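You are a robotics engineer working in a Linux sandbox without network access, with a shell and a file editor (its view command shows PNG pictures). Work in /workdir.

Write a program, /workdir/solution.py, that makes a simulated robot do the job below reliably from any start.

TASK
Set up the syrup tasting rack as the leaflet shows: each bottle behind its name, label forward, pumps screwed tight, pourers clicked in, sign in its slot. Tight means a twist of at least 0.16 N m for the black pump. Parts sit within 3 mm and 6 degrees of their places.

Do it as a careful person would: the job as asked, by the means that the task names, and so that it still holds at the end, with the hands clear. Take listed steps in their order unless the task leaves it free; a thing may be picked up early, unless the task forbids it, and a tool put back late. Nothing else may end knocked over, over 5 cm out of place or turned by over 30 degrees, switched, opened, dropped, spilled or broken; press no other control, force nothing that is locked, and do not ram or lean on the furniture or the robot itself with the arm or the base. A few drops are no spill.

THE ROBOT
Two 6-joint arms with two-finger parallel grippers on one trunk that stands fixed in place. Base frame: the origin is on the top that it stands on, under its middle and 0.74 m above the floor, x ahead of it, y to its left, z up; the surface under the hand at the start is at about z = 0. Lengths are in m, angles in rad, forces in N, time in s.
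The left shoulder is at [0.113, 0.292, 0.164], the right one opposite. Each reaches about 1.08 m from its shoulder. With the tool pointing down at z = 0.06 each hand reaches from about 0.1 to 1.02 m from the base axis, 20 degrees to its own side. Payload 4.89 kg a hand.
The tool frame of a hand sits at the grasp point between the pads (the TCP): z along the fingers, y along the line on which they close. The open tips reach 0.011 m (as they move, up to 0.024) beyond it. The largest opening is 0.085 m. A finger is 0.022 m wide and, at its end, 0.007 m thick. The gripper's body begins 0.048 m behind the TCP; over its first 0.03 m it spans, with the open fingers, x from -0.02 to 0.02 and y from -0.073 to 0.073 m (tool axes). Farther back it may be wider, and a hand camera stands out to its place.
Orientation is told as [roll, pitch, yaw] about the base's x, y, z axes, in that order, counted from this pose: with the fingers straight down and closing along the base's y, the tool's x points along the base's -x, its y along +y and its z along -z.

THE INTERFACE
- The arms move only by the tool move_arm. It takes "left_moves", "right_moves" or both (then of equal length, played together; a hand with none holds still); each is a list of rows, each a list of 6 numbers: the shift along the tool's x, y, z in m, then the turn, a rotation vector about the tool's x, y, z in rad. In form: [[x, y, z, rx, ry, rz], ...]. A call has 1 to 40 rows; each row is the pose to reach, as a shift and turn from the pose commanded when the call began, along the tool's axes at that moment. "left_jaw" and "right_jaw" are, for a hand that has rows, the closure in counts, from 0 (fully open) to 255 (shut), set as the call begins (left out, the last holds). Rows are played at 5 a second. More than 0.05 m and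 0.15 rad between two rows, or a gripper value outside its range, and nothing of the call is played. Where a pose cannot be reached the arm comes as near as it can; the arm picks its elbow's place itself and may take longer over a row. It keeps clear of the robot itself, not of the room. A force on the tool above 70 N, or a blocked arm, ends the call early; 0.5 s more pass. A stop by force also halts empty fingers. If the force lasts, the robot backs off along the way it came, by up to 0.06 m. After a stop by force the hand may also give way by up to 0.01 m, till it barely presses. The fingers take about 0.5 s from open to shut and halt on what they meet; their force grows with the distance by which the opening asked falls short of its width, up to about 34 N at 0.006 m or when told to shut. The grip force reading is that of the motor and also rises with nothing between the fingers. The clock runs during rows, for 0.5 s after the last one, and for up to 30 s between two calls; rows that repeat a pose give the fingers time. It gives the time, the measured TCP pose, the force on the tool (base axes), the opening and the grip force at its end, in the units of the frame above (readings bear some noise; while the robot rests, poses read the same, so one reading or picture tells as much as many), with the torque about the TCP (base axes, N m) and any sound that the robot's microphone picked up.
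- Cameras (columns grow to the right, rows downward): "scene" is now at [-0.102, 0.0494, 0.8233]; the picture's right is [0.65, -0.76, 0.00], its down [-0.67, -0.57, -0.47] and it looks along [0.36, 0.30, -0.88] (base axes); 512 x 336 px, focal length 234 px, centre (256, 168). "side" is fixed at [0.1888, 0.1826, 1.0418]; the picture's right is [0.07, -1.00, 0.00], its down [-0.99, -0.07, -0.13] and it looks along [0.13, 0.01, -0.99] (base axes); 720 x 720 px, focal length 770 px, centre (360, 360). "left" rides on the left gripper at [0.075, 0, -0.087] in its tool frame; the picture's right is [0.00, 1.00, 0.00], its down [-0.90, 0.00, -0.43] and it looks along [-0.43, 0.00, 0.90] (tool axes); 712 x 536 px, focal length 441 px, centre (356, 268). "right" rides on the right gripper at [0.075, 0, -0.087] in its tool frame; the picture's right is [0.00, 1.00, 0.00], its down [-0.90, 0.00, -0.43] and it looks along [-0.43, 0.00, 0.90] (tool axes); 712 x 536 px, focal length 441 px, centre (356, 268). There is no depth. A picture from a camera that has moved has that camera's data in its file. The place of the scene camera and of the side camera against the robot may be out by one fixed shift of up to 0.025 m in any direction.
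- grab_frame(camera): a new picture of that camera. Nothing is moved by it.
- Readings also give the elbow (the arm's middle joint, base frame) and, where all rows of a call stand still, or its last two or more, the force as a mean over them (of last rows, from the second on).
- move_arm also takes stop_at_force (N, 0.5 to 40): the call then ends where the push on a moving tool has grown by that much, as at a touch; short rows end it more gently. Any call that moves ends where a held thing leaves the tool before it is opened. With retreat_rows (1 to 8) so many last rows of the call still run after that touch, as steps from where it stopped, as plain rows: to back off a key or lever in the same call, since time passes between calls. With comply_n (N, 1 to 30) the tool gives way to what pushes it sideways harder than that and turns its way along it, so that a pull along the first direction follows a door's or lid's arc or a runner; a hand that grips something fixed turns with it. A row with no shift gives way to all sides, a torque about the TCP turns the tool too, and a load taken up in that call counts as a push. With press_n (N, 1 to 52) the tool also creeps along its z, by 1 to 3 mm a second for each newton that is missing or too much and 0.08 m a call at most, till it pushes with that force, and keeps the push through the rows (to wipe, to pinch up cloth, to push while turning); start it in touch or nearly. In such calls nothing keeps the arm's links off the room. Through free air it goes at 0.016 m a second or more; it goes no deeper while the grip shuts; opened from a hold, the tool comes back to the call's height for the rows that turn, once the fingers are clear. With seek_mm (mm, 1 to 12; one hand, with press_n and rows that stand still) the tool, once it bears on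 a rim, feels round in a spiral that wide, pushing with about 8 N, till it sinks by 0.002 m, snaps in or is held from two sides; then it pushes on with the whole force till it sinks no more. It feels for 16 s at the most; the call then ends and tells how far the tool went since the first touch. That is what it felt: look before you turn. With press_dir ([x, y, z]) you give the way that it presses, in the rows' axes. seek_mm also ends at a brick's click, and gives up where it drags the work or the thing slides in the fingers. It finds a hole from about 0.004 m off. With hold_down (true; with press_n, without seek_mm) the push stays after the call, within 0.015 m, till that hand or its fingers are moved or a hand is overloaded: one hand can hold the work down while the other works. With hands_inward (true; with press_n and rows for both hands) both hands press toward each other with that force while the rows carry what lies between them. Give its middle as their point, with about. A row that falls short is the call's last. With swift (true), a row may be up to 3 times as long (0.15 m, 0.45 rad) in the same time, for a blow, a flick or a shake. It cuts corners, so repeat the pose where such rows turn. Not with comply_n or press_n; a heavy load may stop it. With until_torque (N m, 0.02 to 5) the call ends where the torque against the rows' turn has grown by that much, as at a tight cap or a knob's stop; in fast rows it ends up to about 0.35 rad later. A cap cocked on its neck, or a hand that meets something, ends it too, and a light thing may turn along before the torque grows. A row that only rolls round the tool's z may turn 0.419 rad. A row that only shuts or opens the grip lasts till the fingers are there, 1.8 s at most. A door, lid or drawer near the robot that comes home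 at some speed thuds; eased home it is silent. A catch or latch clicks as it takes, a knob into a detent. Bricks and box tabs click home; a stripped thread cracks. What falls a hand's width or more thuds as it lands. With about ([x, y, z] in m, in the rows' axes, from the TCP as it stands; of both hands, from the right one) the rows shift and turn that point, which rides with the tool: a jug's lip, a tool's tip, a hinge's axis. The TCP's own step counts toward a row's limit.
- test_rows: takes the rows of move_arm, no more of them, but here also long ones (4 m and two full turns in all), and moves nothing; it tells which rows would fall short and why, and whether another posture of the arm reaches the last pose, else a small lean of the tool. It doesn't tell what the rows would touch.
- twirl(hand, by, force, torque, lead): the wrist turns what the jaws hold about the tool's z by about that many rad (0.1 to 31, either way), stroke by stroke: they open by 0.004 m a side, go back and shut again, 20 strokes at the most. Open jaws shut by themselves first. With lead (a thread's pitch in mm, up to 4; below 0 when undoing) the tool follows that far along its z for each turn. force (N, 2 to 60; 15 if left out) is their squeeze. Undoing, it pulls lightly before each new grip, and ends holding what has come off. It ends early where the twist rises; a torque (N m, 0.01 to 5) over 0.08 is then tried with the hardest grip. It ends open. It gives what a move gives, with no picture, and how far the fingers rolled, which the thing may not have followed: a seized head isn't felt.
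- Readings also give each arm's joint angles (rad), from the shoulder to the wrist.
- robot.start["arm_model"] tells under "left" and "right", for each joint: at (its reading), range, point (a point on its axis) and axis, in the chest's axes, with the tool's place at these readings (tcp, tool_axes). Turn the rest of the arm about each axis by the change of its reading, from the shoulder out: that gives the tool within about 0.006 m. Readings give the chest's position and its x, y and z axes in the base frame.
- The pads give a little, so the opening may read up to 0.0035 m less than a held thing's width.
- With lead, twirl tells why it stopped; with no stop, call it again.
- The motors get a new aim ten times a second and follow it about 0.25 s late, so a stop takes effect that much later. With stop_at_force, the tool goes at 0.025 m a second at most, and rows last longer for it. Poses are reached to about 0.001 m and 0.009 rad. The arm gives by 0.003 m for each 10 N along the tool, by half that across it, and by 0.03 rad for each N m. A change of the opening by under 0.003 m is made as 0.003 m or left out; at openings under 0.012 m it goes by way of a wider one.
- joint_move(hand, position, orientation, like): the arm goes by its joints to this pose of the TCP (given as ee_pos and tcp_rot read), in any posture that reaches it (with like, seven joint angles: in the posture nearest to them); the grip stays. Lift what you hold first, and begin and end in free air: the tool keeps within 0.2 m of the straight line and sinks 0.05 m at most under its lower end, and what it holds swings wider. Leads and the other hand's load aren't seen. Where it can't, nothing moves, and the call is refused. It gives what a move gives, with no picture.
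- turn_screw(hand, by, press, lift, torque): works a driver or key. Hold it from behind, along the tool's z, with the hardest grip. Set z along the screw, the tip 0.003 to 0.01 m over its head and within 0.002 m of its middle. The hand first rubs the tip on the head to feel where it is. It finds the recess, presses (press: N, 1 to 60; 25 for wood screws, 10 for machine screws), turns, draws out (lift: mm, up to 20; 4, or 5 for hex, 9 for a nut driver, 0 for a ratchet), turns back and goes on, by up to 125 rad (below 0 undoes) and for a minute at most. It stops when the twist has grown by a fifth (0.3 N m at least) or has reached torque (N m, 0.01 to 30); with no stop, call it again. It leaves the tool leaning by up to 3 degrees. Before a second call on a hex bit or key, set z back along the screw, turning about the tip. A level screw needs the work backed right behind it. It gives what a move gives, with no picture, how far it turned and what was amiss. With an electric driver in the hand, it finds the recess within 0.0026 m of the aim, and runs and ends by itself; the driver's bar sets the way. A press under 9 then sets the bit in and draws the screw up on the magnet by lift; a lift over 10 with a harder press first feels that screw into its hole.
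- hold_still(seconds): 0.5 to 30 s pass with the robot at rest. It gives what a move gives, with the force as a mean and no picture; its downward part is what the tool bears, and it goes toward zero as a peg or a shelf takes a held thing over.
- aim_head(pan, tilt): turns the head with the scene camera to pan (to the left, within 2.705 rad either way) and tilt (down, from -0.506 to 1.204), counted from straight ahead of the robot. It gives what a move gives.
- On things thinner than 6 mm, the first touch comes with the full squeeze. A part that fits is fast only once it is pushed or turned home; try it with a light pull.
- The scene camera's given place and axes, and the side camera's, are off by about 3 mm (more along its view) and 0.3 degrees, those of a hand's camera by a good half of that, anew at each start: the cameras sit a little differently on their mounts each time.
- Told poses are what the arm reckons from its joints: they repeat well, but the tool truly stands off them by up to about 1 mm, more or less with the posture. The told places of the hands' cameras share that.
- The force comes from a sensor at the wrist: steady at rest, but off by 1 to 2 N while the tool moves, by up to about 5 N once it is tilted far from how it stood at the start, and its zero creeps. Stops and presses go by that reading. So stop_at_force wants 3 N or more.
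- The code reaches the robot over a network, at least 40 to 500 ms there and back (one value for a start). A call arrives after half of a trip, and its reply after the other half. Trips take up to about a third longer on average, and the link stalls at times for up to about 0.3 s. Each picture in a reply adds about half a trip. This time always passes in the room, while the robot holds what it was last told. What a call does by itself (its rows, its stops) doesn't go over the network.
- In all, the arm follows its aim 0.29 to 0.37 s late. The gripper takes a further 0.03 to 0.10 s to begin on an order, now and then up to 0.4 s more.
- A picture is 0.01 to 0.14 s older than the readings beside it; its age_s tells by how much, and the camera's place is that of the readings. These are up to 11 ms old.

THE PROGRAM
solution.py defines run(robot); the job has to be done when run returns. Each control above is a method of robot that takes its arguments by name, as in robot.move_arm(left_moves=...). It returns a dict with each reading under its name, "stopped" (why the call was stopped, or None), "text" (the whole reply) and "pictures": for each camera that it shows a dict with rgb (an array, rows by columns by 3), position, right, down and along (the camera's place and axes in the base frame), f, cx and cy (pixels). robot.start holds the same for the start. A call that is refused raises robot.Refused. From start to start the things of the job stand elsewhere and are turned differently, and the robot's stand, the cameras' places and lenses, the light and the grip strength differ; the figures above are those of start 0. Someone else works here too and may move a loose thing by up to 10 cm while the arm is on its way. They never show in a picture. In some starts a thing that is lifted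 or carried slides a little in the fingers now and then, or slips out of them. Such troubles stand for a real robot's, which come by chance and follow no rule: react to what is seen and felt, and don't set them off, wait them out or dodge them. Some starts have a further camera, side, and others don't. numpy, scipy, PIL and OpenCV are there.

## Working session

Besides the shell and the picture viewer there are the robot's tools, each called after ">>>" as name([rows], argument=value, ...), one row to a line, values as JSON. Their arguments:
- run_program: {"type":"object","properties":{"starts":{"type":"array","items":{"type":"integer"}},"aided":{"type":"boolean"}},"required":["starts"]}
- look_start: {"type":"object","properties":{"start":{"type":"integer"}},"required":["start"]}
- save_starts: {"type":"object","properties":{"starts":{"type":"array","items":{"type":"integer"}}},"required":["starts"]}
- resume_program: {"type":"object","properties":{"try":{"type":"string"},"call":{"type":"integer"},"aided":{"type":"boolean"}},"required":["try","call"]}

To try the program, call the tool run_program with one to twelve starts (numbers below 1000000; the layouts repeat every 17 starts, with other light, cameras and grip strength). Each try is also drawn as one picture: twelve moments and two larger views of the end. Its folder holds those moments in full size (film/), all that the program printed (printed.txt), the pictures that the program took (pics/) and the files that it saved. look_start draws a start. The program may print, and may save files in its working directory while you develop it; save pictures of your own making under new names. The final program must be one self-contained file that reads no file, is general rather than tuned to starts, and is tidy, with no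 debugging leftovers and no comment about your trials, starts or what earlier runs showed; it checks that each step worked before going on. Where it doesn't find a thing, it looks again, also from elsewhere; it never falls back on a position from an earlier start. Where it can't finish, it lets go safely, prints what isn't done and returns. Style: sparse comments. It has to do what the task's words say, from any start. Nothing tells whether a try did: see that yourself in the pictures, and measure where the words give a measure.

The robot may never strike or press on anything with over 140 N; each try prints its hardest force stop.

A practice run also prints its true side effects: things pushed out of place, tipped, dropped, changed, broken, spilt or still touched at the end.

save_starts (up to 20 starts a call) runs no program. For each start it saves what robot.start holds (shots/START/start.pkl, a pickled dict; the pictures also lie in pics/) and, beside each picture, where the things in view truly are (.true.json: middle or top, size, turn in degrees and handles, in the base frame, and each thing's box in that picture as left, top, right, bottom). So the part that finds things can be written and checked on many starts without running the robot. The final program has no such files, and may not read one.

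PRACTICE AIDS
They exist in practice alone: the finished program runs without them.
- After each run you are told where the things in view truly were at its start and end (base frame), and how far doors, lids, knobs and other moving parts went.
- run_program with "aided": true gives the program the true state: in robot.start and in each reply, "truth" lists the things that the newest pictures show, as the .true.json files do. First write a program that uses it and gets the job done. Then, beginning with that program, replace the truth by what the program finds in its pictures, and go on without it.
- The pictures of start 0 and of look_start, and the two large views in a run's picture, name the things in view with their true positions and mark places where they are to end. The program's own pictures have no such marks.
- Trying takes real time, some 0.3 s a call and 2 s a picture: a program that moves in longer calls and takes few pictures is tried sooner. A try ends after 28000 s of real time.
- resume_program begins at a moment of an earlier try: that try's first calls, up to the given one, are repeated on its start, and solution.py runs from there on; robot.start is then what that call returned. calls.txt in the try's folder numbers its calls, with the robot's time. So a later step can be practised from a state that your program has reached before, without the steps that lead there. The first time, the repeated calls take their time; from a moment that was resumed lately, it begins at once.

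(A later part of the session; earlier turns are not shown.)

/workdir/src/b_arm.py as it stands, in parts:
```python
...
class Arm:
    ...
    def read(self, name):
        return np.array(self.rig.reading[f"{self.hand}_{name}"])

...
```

>>> run_program(starts=[34,38,41,47,43,40], aided=true)

```text
start 34: the program ran to its end; ended at 830 s after 437 calls; force stops 0; side effects: syrup sign is still touched; picture: runs/014_start34/film.png
truly, at the start (base frame, m): tasting rack middle [0.226, 0.233, 0.02], turned -101.0 degrees; rose sample bottle middle [0.357, 0.316, 0.056], turned -80.0 degrees; mint sample bottle middle [0.477, 0.304, 0.056], turned -97.0 degrees; mango sample bottle middle [0.358, 0.238, 0.056], turned -81.0 degrees; blueberry sample bottle middle [0.365, 0.443, 0.056], turned -67.0 degrees; caramel sample bottle middle [0.454, 0.414, 0.056], turned -100.0 degrees; tasting sign middle [0.275, -0.076, 0.061], turned -108.0 degrees; black pump middle [0.518, 0.203, 0.084], turned 77.0 degrees; black pump middle [0.503, 0.137, 0.084], turned 77.0 degrees; black pump middle [0.488, 0.07, 0.084], turned 77.0 degrees; steel pourer middle [0.358, 0.151, 0.045], turned -73.0 degrees; steel pourer middle [0.377, 0.087, 0.045], turned -73.0 degrees; pump stand middle [0.489, 0.14, 0.052], turned -13.0 degrees; leaflet middle [0.698, 0.268, 0.133], turned -88.0 degrees; pourer block middle [0.369, 0.119, 0.013], turned -73.0 degrees; sign rest middle [0.275, -0.076, 0.013], turned -108.0 degrees
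truly, at the end (base frame, m): tasting rack middle [0.227, 0.233, 0.02], turned -101.0 degrees; rose sample bottle middle [0.26, 0.41, 0.066], turned -103.0 degrees; mint sample bottle middle [0.247, 0.339, 0.066], turned -102.0 degrees; mango sample bottle middle [0.233, 0.269, 0.066], turned -103.0 degrees; blueberry sample bottle middle [0.221, 0.198, 0.066], turned -101.0 degrees; caramel sample bottle middle [0.207, 0.127, 0.066], turned -103.0 degrees; tasting sign middle [0.192, 0.053, 0.239], turned -101.0 degrees; black pump middle [0.246, 0.414, 0.086], turned -103.0 degrees; black pump middle [0.22, 0.272, 0.086], turned -104.0 degrees; black pump middle [0.193, 0.13, 0.086], turned -103.0 degrees; steel pourer middle [0.245, 0.34, 0.142], turned -101.0 degrees; steel pourer middle [0.219, 0.199, 0.142], turned -101.0 degrees; sign rest middle [0.275, -0.076, 0.013], turned -108.0 degrees; pourer block middle [0.369, 0.119, 0.013], turned -73.0 degrees; pump stand middle [0.489, 0.14, 0.052], turned -13.0 degrees
301.9 side force [-4.2  0.4  2.9]
319.9 side force [-5.1 -0.6  2.8]
385.5 screwed left 12.0 stopped in row 7 (right hand): [0.02, 0.04, 0.16, 0.23, 0.27, 0.26, 0.3, 0.31, 0.31, 0.3, 0.5]
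388.8 placed black pump right [-0.8 -1.9 -8.7] -2.0 0
450.2 side force [-0.1  4.   1.4]
553.6 screwed left 15.0 stopped in row 7 (right hand): [0.03, 0.05, 0.09, 0.25, 0.26, 0.25, 0.3, 0.29, 0.29, 0.3, 0.47]
556.9 placed black pump right [-0.2 -0.3 -8.7] -3.0 0
719.8 screwed left 12.0 stopped in row 6 (right hand): [0.05, 0.05, 0.05, 0.27, 0.29, 0.31, 0.3, 0.31, 0.31, 0.61]
723.0 placed black pump right [ 0.1  0.3 -8.7] -2.0 0
827.9 seat tasting sign dz 29.6 stopped in row 4 (right hand): the force on the to [0.3 0.2 1. ]
827.9 TROUBLE tasting sign not seated

start 38: the program ran to its end; ended at 164 s after 113 calls; force stops 0; side effects: syrup mint is still touched; syrup mango is still touched; picture: runs/014_start38/film.png
truly, at the start (base frame, m): tasting rack middle [0.179, 0.306, 0.02], turned -141.0 degrees; rose sample bottle middle [0.395, 0.309, 0.056], turned -123.0 degrees; mint sample bottle middle [0.424, 0.195, 0.056], turned -131.0 degrees; mango sample bottle middle [0.348, 0.228, 0.056], turned -152.0 degrees; blueberry sample bottle middle [0.426, 0.394, 0.056], turned -107.0 degrees; caramel sample bottle middle [0.493, 0.142, 0.056], turned -151.0 degrees; tasting sign middle [0.113, 0.044, 0.061], turned -146.0 degrees; black pump middle [0.39, 0.04, 0.084], turned 15.0 degrees; black pump middle [0.324, 0.022, 0.084], turned 15.0 degrees; black pump middle [0.258, 0.005, 0.084], turned 15.0 degrees; steel pourer middle [0.234, 0.202, 0.045], turned -127.0 degrees; steel pourer middle [0.194, 0.149, 0.045], turned -127.0 degrees; pump stand middle [0.321, 0.036, 0.052], turned -75.0 degrees; leaflet middle [0.629, 0.053, 0.133], turned -136.0 degrees; pourer block middle [0.215, 0.175, 0.013], turned -127.0 degrees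; sign rest middle [0.113, 0.044, 0.013], turned -146.0 degrees
truly, at the end (base frame, m): tasting rack middle [0.18, 0.303, 0.023], turned -141.0 degrees; rose sample bottle middle [0.323, 0.414, 0.069], turned -141.0 degrees; mint sample bottle middle [0.268, 0.368, 0.07], turned -141.0 degrees; mango sample bottle middle [0.21, 0.319, 0.071], turned -141.0 degrees; blueberry sample bottle middle [0.426, 0.394, 0.056], turned -107.0 degrees; caramel sample bottle middle [0.493, 0.142, 0.056], turned -151.0 degrees; tasting sign middle [0.113, 0.044, 0.061], turned -146.0 degrees; black pump middle [0.39, 0.04, 0.084], turned 15.0 degrees; black pump middle [0.324, 0.022, 0.084], turned 15.0 degrees; black pump middle [0.258, 0.005, 0.084], turned 15.0 degrees; steel pourer middle [0.234, 0.202, 0.045], turned -127.0 degrees; steel pourer middle [0.194, 0.149, 0.045], turned -127.0 degrees; pump stand middle [0.321, 0.036, 0.052], turned -75.0 degrees
127.5    held mango over [-0.   0.2 -2.8] yaw 0.1 tilt 0 o 0.0239
148.4 travel stopped in row 20 (left hand): the arm was blocked (upper arm on something outside); the commanded pose is now the measured one
150.7 MOVED at grip blueberry stopped in row 2 (left hand): the arm was blocked (upper arm on something outside); the commanded pose is now the measured one [0.426 0.394 0.   ] [0.426 0.394 0.   ]
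151.7 travel stopped in row 2 (left hand): the arm was blocked (upper arm on something outside); the commanded pose is now the measured one
154.0 MOVED at grip blueberry stopped in row 2 (left hand): the arm was blocked (upper arm on something outside); the commanded pose is now the measured one [0.426 0.394 0.   ] [0.426 0.394 0.   ]
155.1 travel stopped in row 2 (left hand): the arm was blocked (upper arm on something outside); the commanded pose is now the measured one
157.2 MOVED at grip blueberry stopped in row 2 (left hand): the arm was blocked (upper arm on something outside); the commanded pose is now the measured one [0.426 0.394 0.   ] [0.426 0.394 0.   ]
158.2 travel stopped in row 2 (left hand): the arm was blocked (upper arm on something outside); the commanded pose is now the measured one
160.4 MOVED at grip blueberry stopped in row 2 (left hand): the arm was blocked (upper arm on something outside); the commanded pose is now the measured one [0.426 0.394 0.   ] [0.426 0.394 0.   ]
161.5 travel stopped in row 2 (left hand): the arm was blocked (upper arm on something outside); the commanded pose is now the measured one
163.6 MOVED at grip blueberry stopped in row 2 (left hand): the arm was blocked (upper arm on something outside); the commanded pose is now the measured one [0.426 0.394 0.   ] [0.426 0.394 0.   ]
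163.6 TROUBLE blueberry could not take blueberry

start 41: the program ran to its end; ended at 780 s after 477 calls; force stops 0; side effects: none; picture: runs/014_start41/film.png
truly, at the start (base frame, m): tasting rack middle [0.197, 0.287, 0.02], turned -130.0 degrees; rose sample bottle middle [0.389, 0.277, 0.056], turned -137.0 degrees; mint sample bottle middle [0.452, 0.197, 0.056], turned -139.0 degrees; mango sample bottle middle [0.304, 0.242, 0.056], turned -126.0 degrees; blueberry sample bottle middle [0.444, 0.36, 0.056], turned -140.0 degrees; caramel sample bottle middle [0.513, 0.288, 0.056], turned -129.0 degrees; tasting sign middle [0.182, 0.002, 0.061], turned -149.0 degrees; black pump middle [0.371, 0.134, 0.084], turned 83.0 degrees; black pump middle [0.362, 0.066, 0.084], turned 83.0 degrees; black pump middle [0.354, -0.001, 0.084], turned 83.0 degrees; steel pourer middle [0.245, 0.188, 0.045], turned -139.0 degrees; steel pourer middle [0.196, 0.144, 0.045], turned -139.0 degrees; pump stand middle [0.348, 0.068, 0.052], turned -7.0 degrees; leaflet middle [0.621, 0.054, 0.133], turned -135.0 degrees; sign rest middle [0.182, 0.002, 0.013], turned -149.0 degrees; pourer block middle [0.222, 0.165, 0.013], turned -139.0 degrees
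truly, at the end (base frame, m): tasting rack middle [0.229, 0.3, 0.02], turned -132.0 degrees; rose sample bottle middle [0.349, 0.434, 0.066], turned -134.0 degrees; mint sample bottle middle [0.301, 0.38, 0.066], turned -132.0 degrees; mango sample bottle middle [0.253, 0.326, 0.066], turned -134.0 degrees; blueberry sample bottle middle [0.204, 0.273, 0.066], turned -132.0 degrees; caramel sample bottle middle [0.157, 0.219, 0.066], turned -134.0 degrees; tasting sign middle [0.106, 0.164, 0.065], turned -132.0 degrees; black pump middle [0.339, 0.444, 0.086], turned -134.0 degrees; black pump middle [0.243, 0.336, 0.086], turned -134.0 degrees; black pump middle [0.147, 0.229, 0.086], turned -135.0 degrees; steel pourer middle [0.3, 0.381, 0.142], turned -132.0 degrees; steel pourer middle [0.203, 0.274, 0.142], turned -132.0 degrees; pourer block middle [0.222, 0.165, 0.013], turned -139.0 degrees; sign rest middle [0.182, 0.002, 0.013], turned -149.0 degrees; pump stand middle [0.348, 0.068, 0.052], turned -7.0 degrees
143.7 travel stopped in row 3 (left hand): the arm was blocked (upper arm on something outside); the commanded pose is now the measured one
148.3 MOVED at grip blueberry stopped in row 8 (left hand): the arm was blocked (upper arm on something outside); the commanded pose is now the measured one [0.444 0.36  0.   ] [0.444 0.36  0.   ]
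149.4 travel stopped in row 2 (left hand): the arm was blocked (upper arm on something outside); the commanded pose is now the measured one
171.8 RELAY blueberry
308.6 side force [-4.1 -1.1  4.2]
324.9 side force [-4.3 -0.9  4. ]
374.4 side force [-5.6 -1.   3.9]
398.3 screwed left 13.0 stopped in row 6 (left hand):  [0.06, 0.06, 0.06, 0.27, 0.28, 0.29, 0.31, 0.3, 0.31, 0.3, 0.61]
401.1 placed black pump left [ 0.1 -0.6 -8.7] -3.0 0
431.9    held black pump over [-0.2  0.4  3.2] yaw -0.1 tilt 2 o 0.0336
436.9    held black pump in [ 0.7 -0.2 -0.6] yaw 0.0 tilt 2 o 0.0336
549.7 screwed left 13.0 stopped in row 9 (right hand): [0.02, 0.04, 0.1, 0.26, 0.27, 0.3, 0.29, 0.31, 0.32, 0.3, 0.56]
552.5 placed black pump right [ 0.4  0.3 -8.7] -2.0 0
580.9    held black pump in [0.1 0.6 2.1] yaw -0.0 tilt 2 o 0.0336
693.6 screwed left 17.0 stopped in row 8 (right hand): [0.05, 0.06, 0.18, 0.21, 0.22, 0.25, 0.25, 0.28, 0.3, 0.3, 0.3, 0.26, 0.49]
696.4 placed black pump right [ 0.4  0.6 -8.7] -3.0 0
713.1    held steel pourer over [-0.3 -0.2 -0.3] yaw 12.4 tilt 0 o 0.0275
775.4 seat tasting sign dz 0.4 stopped in row 11 (right hand): the force on the t [-0.1  0.1  0.5]

start 47: the program ran to its end; ended at 788 s after 449 calls; force stops 0; side effects: none; picture: runs/014_start47/film.png
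truly, at the start (base frame, m): tasting rack middle [0.234, 0.283, 0.02], turned -130.0 degrees; rose sample bottle middle [0.408, 0.288, 0.056], turned -130.0 degrees; mint sample bottle middle [0.448, 0.124, 0.056], turned -138.0 degrees; mango sample bottle middle [0.372, 0.215, 0.056], turned -129.0 degrees; blueberry sample bottle middle [0.516, 0.377, 0.056], turned -121.0 degrees; caramel sample bottle middle [0.543, 0.229, 0.056], turned 6.0 degrees; tasting sign middle [0.16, 0.008, 0.061], turned -117.0 degrees; black pump middle [0.377, 0.058, 0.084], turned 55.0 degrees; black pump middle [0.338, 0.002, 0.084], turned 55.0 degrees; black pump middle [0.299, -0.054, 0.084], turned 55.0 degrees; steel pourer middle [0.272, 0.149, 0.045], turned -151.0 degrees; steel pourer middle [0.215, 0.116, 0.045], turned -151.0 degrees; pump stand middle [0.327, 0.01, 0.052], turned -35.0 degrees; pourer block middle [0.244, 0.131, 0.013], turned -151.0 degrees; sign rest middle [0.16, 0.008, 0.013], turned -117.0 degrees; leaflet middle [0.72, 0.087, 0.133], turned -137.0 degrees
truly, at the end (base frame, m): tasting rack middle [0.234, 0.283, 0.02], turned -130.0 degrees; rose sample bottle middle [0.349, 0.421, 0.066], turned -132.0 degrees; mint sample bottle middle [0.304, 0.366, 0.066], turned -130.0 degrees; mango sample bottle middle [0.257, 0.31, 0.066], turned -132.0 degrees; blueberry sample bottle middle [0.211, 0.255, 0.066], turned -130.0 degrees; caramel sample bottle middle [0.164, 0.2, 0.066], turned -132.0 degrees; tasting sign middle [0.118, 0.141, 0.065], turned -130.0 degrees; black pump middle [0.339, 0.43, 0.086], turned -133.0 degrees; black pump middle [0.246, 0.32, 0.086], turned -132.0 degrees; black pump middle [0.154, 0.209, 0.086], turned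 -132.0 degrees; steel pourer middle [0.303, 0.367, 0.142], turned -130.0 degrees; steel pourer middle [0.21, 0.256, 0.142], turned -130.0 degrees; pourer block middle [0.244, 0.131, 0.013], turned -151.0 degrees; sign rest middle [0.16, 0.008, 0.013], turned -117.0 degrees; pump stand middle [0.327, 0.01, 0.052], turned -35.0 degrees
213.8    held caramel over [-1.5  2.1 -0.1] yaw 0.1 tilt 0 o 0.0241
287.3 side force [-3.8 -2.5  3.3]
383.3 screwed left 13.0 stopped in row 6 (left hand):  [0.05, 0.06, 0.12, 0.24, 0.28, 0.3, 0.31, 0.31, 0.3, 0.31, 0.46]
386.7 placed black pump left [ 0.6 -0.1 -8.7] -3.0 0
446.8 side force [-4.3 -1.1  3.5]
464.4 side force [-4.3 -1.2  4.5]
481.4 side force [-4.3 -2.   3. ]
498.6 side force [-4.9 -1.3  2.9]
515.7 side force [-5.4 -2.2  4.6]
542.1 screwed left 13.0 stopped in row 9 (right hand): [0.01, 0.05, 0.08, 0.26, 0.26, 0.28, 0.29, 0.29, 0.29, 0.3, 0.49]
545.1 placed black pump right [ 0.4 -0.6 -8.7] -2.0 0
572.4    held black pump over [-0.6  2.1 -0.7] yaw 0.0 tilt 1 o 0.0337
633.9 side force [-2.8 -3.1  3.7]
651.8 side force [-4.2 -1.6  3.7]
694.9 screwed left 14.0 stopped in row 9 (right hand): [0.04, 0.04, 0.05, 0.25, 0.26, 0.27, 0.3, 0.29, 0.29, 0.29, 0.6]
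697.9 placed black pump right [ 0.6  0.3 -8.7] -2.0 0
783.6 seat tasting sign dz 0.1 stopped in row 11 (right hand): the force on the t [-0.5 -0.8  1.4]
786.6 placed tasting sign right [0.3 2.4 0. ] 0.0 2

start 43: the program ran to its end; ended at 866 s after 453 calls; force stops 0; side effects: none; picture: runs/014_start43/film.png
truly, at the start (base frame, m): tasting rack middle [0.218, 0.285, 0.02], turned -148.0 degrees; rose sample bottle middle [0.432, 0.271, 0.056], turned -135.0 degrees; mint sample bottle middle [0.423, 0.101, 0.056], turned 165.0 degrees; mango sample bottle middle [0.358, 0.188, 0.056], turned -135.0 degrees; blueberry sample bottle middle [0.48, 0.336, 0.056], turned -124.0 degrees; caramel sample bottle middle [0.515, 0.162, 0.056], turned -126.0 degrees; tasting sign middle [0.19, 0.043, 0.061], turned -129.0 degrees; black pump middle [0.293, 0.008, 0.084], turned 54.0 degrees; black pump middle [0.254, -0.048, 0.084], turned 54.0 degrees; black pump middle [0.214, -0.103, 0.084], turned 54.0 degrees; steel pourer middle [0.297, 0.152, 0.045], turned -134.0 degrees; steel pourer middle [0.251, 0.105, 0.045], turned -134.0 degrees; leaflet middle [0.605, -0.001, 0.133], turned -125.0 degrees; pourer block middle [0.275, 0.127, 0.013], turned -134.0 degrees; pump stand middle [0.242, -0.039, 0.052], turned -36.0 degrees; sign rest middle [0.19, 0.043, 0.013], turned -129.0 degrees
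truly, at the end (base frame, m): tasting rack middle [0.218, 0.285, 0.02], turned -148.0 degrees; rose sample bottle middle [0.371, 0.381, 0.066], turned -150.0 degrees; mint sample bottle middle [0.31, 0.342, 0.066], turned -148.0 degrees; mango sample bottle middle [0.249, 0.304, 0.066], turned -150.0 degrees; blueberry sample bottle middle [0.188, 0.266, 0.066], turned -148.0 degrees; caramel sample bottle middle [0.127, 0.227, 0.066], turned -150.0 degrees; tasting sign middle [0.191, 0.039, 0.061], turned -130.0 degrees; black pump middle [0.363, 0.393, 0.086], turned -150.0 degrees; black pump middle [0.242, 0.317, 0.086], turned -150.0 degrees; black pump middle [0.12, 0.24, 0.086], turned -151.0 degrees; steel pourer middle [0.309, 0.343, 0.142], turned -148.0 degrees; steel pourer middle [0.251, 0.104, 0.045], turned -134.0 degrees; pourer block middle [0.275, 0.127, 0.013], turned -134.0 degrees; pump stand middle [0.242, -0.039, 0.052], turned -36.0 degrees; sign rest middle [0.19, 0.043, 0.013], turned -130.0 degrees; leaflet middle [0.605, -0.001, 0.133], turned -125.0 degrees
173.8 RELAY blueberry
302.3    held black pump in [-0.1  1.9  1.8] yaw 0.1 tilt 2 o 0.0336
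363.4 side force [-1.4  3.8  2.7]
400.6 side force [-1.5  4.5  2.5]
432.3 screwed left 14.0 stopped in row 9 (right hand): [0.01, 0.05, 0.19, 0.21, 0.24, 0.27, 0.29, 0.26, 0.28, 0.38, 0.29, 0.46]
435.7 placed black pump right [-0.2 -1.6 -8.7] -2.0 0
457.5    held black pump lifted [-0.2  0.4  2.2] yaw -0.0 tilt 2 o 0.0336
467.5    held black pump over [0.7 1.3 2. ] yaw 0.1 tilt 2 o 0.0336
473.6    held black pump in [-0.4  0.3  0.1] yaw -0.0 tilt 2 o 0.0336
599.8 screwed left 13.0 stopped in row 9 (right hand): [0.05, 0.04, 0.1, 0.23, 0.27, 0.31, 0.28, 0.31, 0.32, 0.57]
603.2 placed black pump right [-0.8 -0.4 -8.7] -2.0 0
634.5    held black pump over [0.8 1.8 3.5] yaw 0.1 tilt 3 o 0.0336
640.5    held black pump in [-0.7  0.3 -1.1] yaw -0.1 tilt 3 o 0.0336
766.7 screwed left 10.0 stopped in row 9 (right hand): [0.04, 0.04, 0.05, 0.27, 0.29, 0.28, 0.31, 0.28, 0.28, 0.51]
770.1 placed black pump right [-0.3  0.2 -8.7] -3.0 0
818.1 MOVED at grip steel pourer stopped in row 4 (right hand): the force on the tool changed by as much as was asked; the commanded pose now lies on the row's line, as far along as the tool got [0.25207901 0.10295801 0.025     ] [0.25207901 0.10295801 0.025     ]
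829.0 MOVED at grip steel pourer stopped in row 4 (right hand): the force on the tool changed by as much as was asked; the commanded pose now lies on the row's line, as far along as the tool got [0.25207901 0.10295801 0.025     ] [0.25207901 0.10295801 0.025     ]
839.9 MOVED at grip steel pourer stopped in row 4 (right hand): the force on the tool changed by as much as was asked; the commanded pose now lies on the row's line, as far along as the tool got [0.25207901 0.10295801 0.025     ] [0.25207901 0.10295801 0.025     ]
850.9 MOVED at grip steel pourer stopped in row 4 (right hand): the force on the tool changed by as much as was asked; the commanded pose now lies on the row's line, as far along as the tool got [0.25207901 0.10295801 0.025     ] [0.25207901 0.10295801 0.025     ]
861.8 MOVED at grip steel pourer stopped in row 4 (right hand): the force on the tool changed by as much as was asked; the commanded pose now lies on the row's line, as far along as the tool got [0.25207901 0.10295801 0.025     ] [0.25207901 0.10295801 0.025     ]
864.2 TROUBLE steel pourer could not take steel pourer

start 40: the program ran to its end; ended at 819 s after 440 calls; force stops 0; side effects: none; picture: runs/014_start40/film.png
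truly, at the start (base frame, m): tasting rack middle [0.192, 0.228, 0.02], turned -122.0 degrees; rose sample bottle middle [0.415, 0.255, 0.056], turned -126.0 degrees; mint sample bottle middle [0.446, 0.13, 0.056], turned -162.0 degrees; mango sample bottle middle [0.361, 0.188, 0.056], turned -138.0 degrees; blueberry sample bottle middle [0.509, 0.357, 0.056], turned -150.0 degrees; caramel sample bottle middle [0.517, 0.246, 0.056], turned -132.0 degrees; tasting sign middle [0.174, 0.001, 0.061], turned -135.0 degrees; black pump middle [0.382, -0.008, 0.084], turned 36.0 degrees; black pump middle [0.327, -0.048, 0.084], turned 36.0 degrees; black pump middle [0.271, -0.088, 0.084], turned 36.0 degrees; steel pourer middle [0.297, 0.128, 0.045], turned -129.0 degrees; steel pourer middle [0.256, 0.077, 0.045], turned -129.0 degrees; pump stand middle [0.318, -0.037, 0.052], turned -54.0 degrees; leaflet middle [0.621, -0.001, 0.133], turned -135.0 degrees; pourer block middle [0.278, 0.101, 0.013], turned -129.0 degrees; sign rest middle [0.174, 0.001, 0.013], turned -135.0 degrees
truly, at the end (base frame, m): tasting rack middle [0.192, 0.228, 0.02], turned -122.0 degrees; rose sample bottle middle [0.287, 0.381, 0.066], turned -125.0 degrees; mint sample bottle middle [0.249, 0.32, 0.066], turned -123.0 degrees; mango sample bottle middle [0.211, 0.259, 0.066], turned -125.0 degrees; blueberry sample bottle middle [0.173, 0.198, 0.066], turned -122.0 degrees; caramel sample bottle middle [0.134, 0.137, 0.066], turned -125.0 degrees; tasting sign middle [0.095, 0.074, 0.065], turned -122.0 degrees; black pump middle [0.275, 0.389, 0.086], turned -125.0 degrees; black pump middle [0.199, 0.267, 0.086], turned -124.0 degrees; black pump middle [0.123, 0.145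, 0.086], turned -125.0 degrees; steel pourer middle [0.248, 0.321, 0.142], turned -122.0 degrees; steel pourer middle [0.171, 0.199, 0.142], turned -122.0 degrees; sign rest middle [0.174, 0.001, 0.013], turned -135.0 degrees; pourer block middle [0.278, 0.102, 0.013], turned -129.0 degrees; pump stand middle [0.318, -0.037, 0.052], turned -54.0 degrees
317.4 side force [-1.8 -3.6  5.4]
383.1 screwed left 11.0 stopped in row 9 (right hand): [0.04, 0.06, 0.05, 0.14, 0.29, 0.29, 0.3, 0.31, 0.3, 0.33, 0.49]
386.4 placed black pump right [ 0.2 -0.9 -8.7] -3.0 0
550.3 screwed left 14.0 stopped in row 9 (right hand): [0.03, 0.05, 0.08, 0.25, 0.28, 0.28, 0.29, 0.3, 0.31, 0.31, 0.55]
553.6 placed black pump right [-0.3 -0.7 -8.7] -2.0 0
631.9 side force [-3.9 -1.3  2.9]
714.2 screwed left 11.0 stopped in row 10 (right hand) [0.03, 0.05, 0.11, 0.28, 0.3, 0.3, 0.31, 0.31, 0.33, 0.49]
717.5 placed black pump right [-0.3 -0.6 -8.7] -3.0 0
813.4 seat tasting sign dz -0.2 stopped in row 11 (right hand): the force on the t [0.6 0.8 0.6]
```

```bash
cd /workdir
cat > dev/lg.py <<'E'
import cv2,pickle,numpy as np,glob,os,sys
def load(run):
    L=pickle.load(open(glob.glob(f'/workdir/runs/{run}*/log.pkl')[0],'rb'))
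    for e in L:
        if e['pic']['rgb'].ndim<3: e['pic']['rgb']=cv2.imdecode(e['pic']['rgb'],1)
    return L
def hcat(ims):
    H=max(i.shape[0] for i in ims);return np.hstack([np.pad(i,((0,H-i.shape[0]),(0,4),(0,0))) for i in ims])
def vcat(ims):
    W=max(i.shape[1] for i in ims);return np.vstack([np.pad(i,((0,4),(0,W-i.shape[1]),(0,0))) for i in ims])
def sheet(ims,cols,out='/workdir/v/a.png',scale=1,gamma=1):
    ims=[np.ascontiguousarray(i[...,::-1]) for i in ims]
    if scale!=1: ims=[cv2.resize(i,None,fx=scale,fy=scale,interpolation=cv2.INTER_AREA if scale<1 else cv2.INTER_CUBIC) for i in ims]
    im=vcat([hcat(ims[i:i+cols]) for i in range(0,len(ims),cols)])
    cv2.imwrite(out,(255*(im/255.)**gamma).astype(np.uint8))
E
python3 - <<'E'
exec(open('/workdir/dev/lg.py').read())
L=load('014_start41')
pick=lambda n,tags:[e['pic']['rgb'][100:,206:506] for e in L if e['part']==n and e['tag'] in tags]
a=pick('steel pourer',('gripped','over'))[:4]+pick('black pump',('over',))[1:2]
b=pick('tasting sign',('gripped','over'))+pick('mango',('over',))+pick('caramel',('over',))+pick('black pump',('in',))[1:2]
sheet(a+b,5,gamma=0.75)
E
```

```text
(no output)
```

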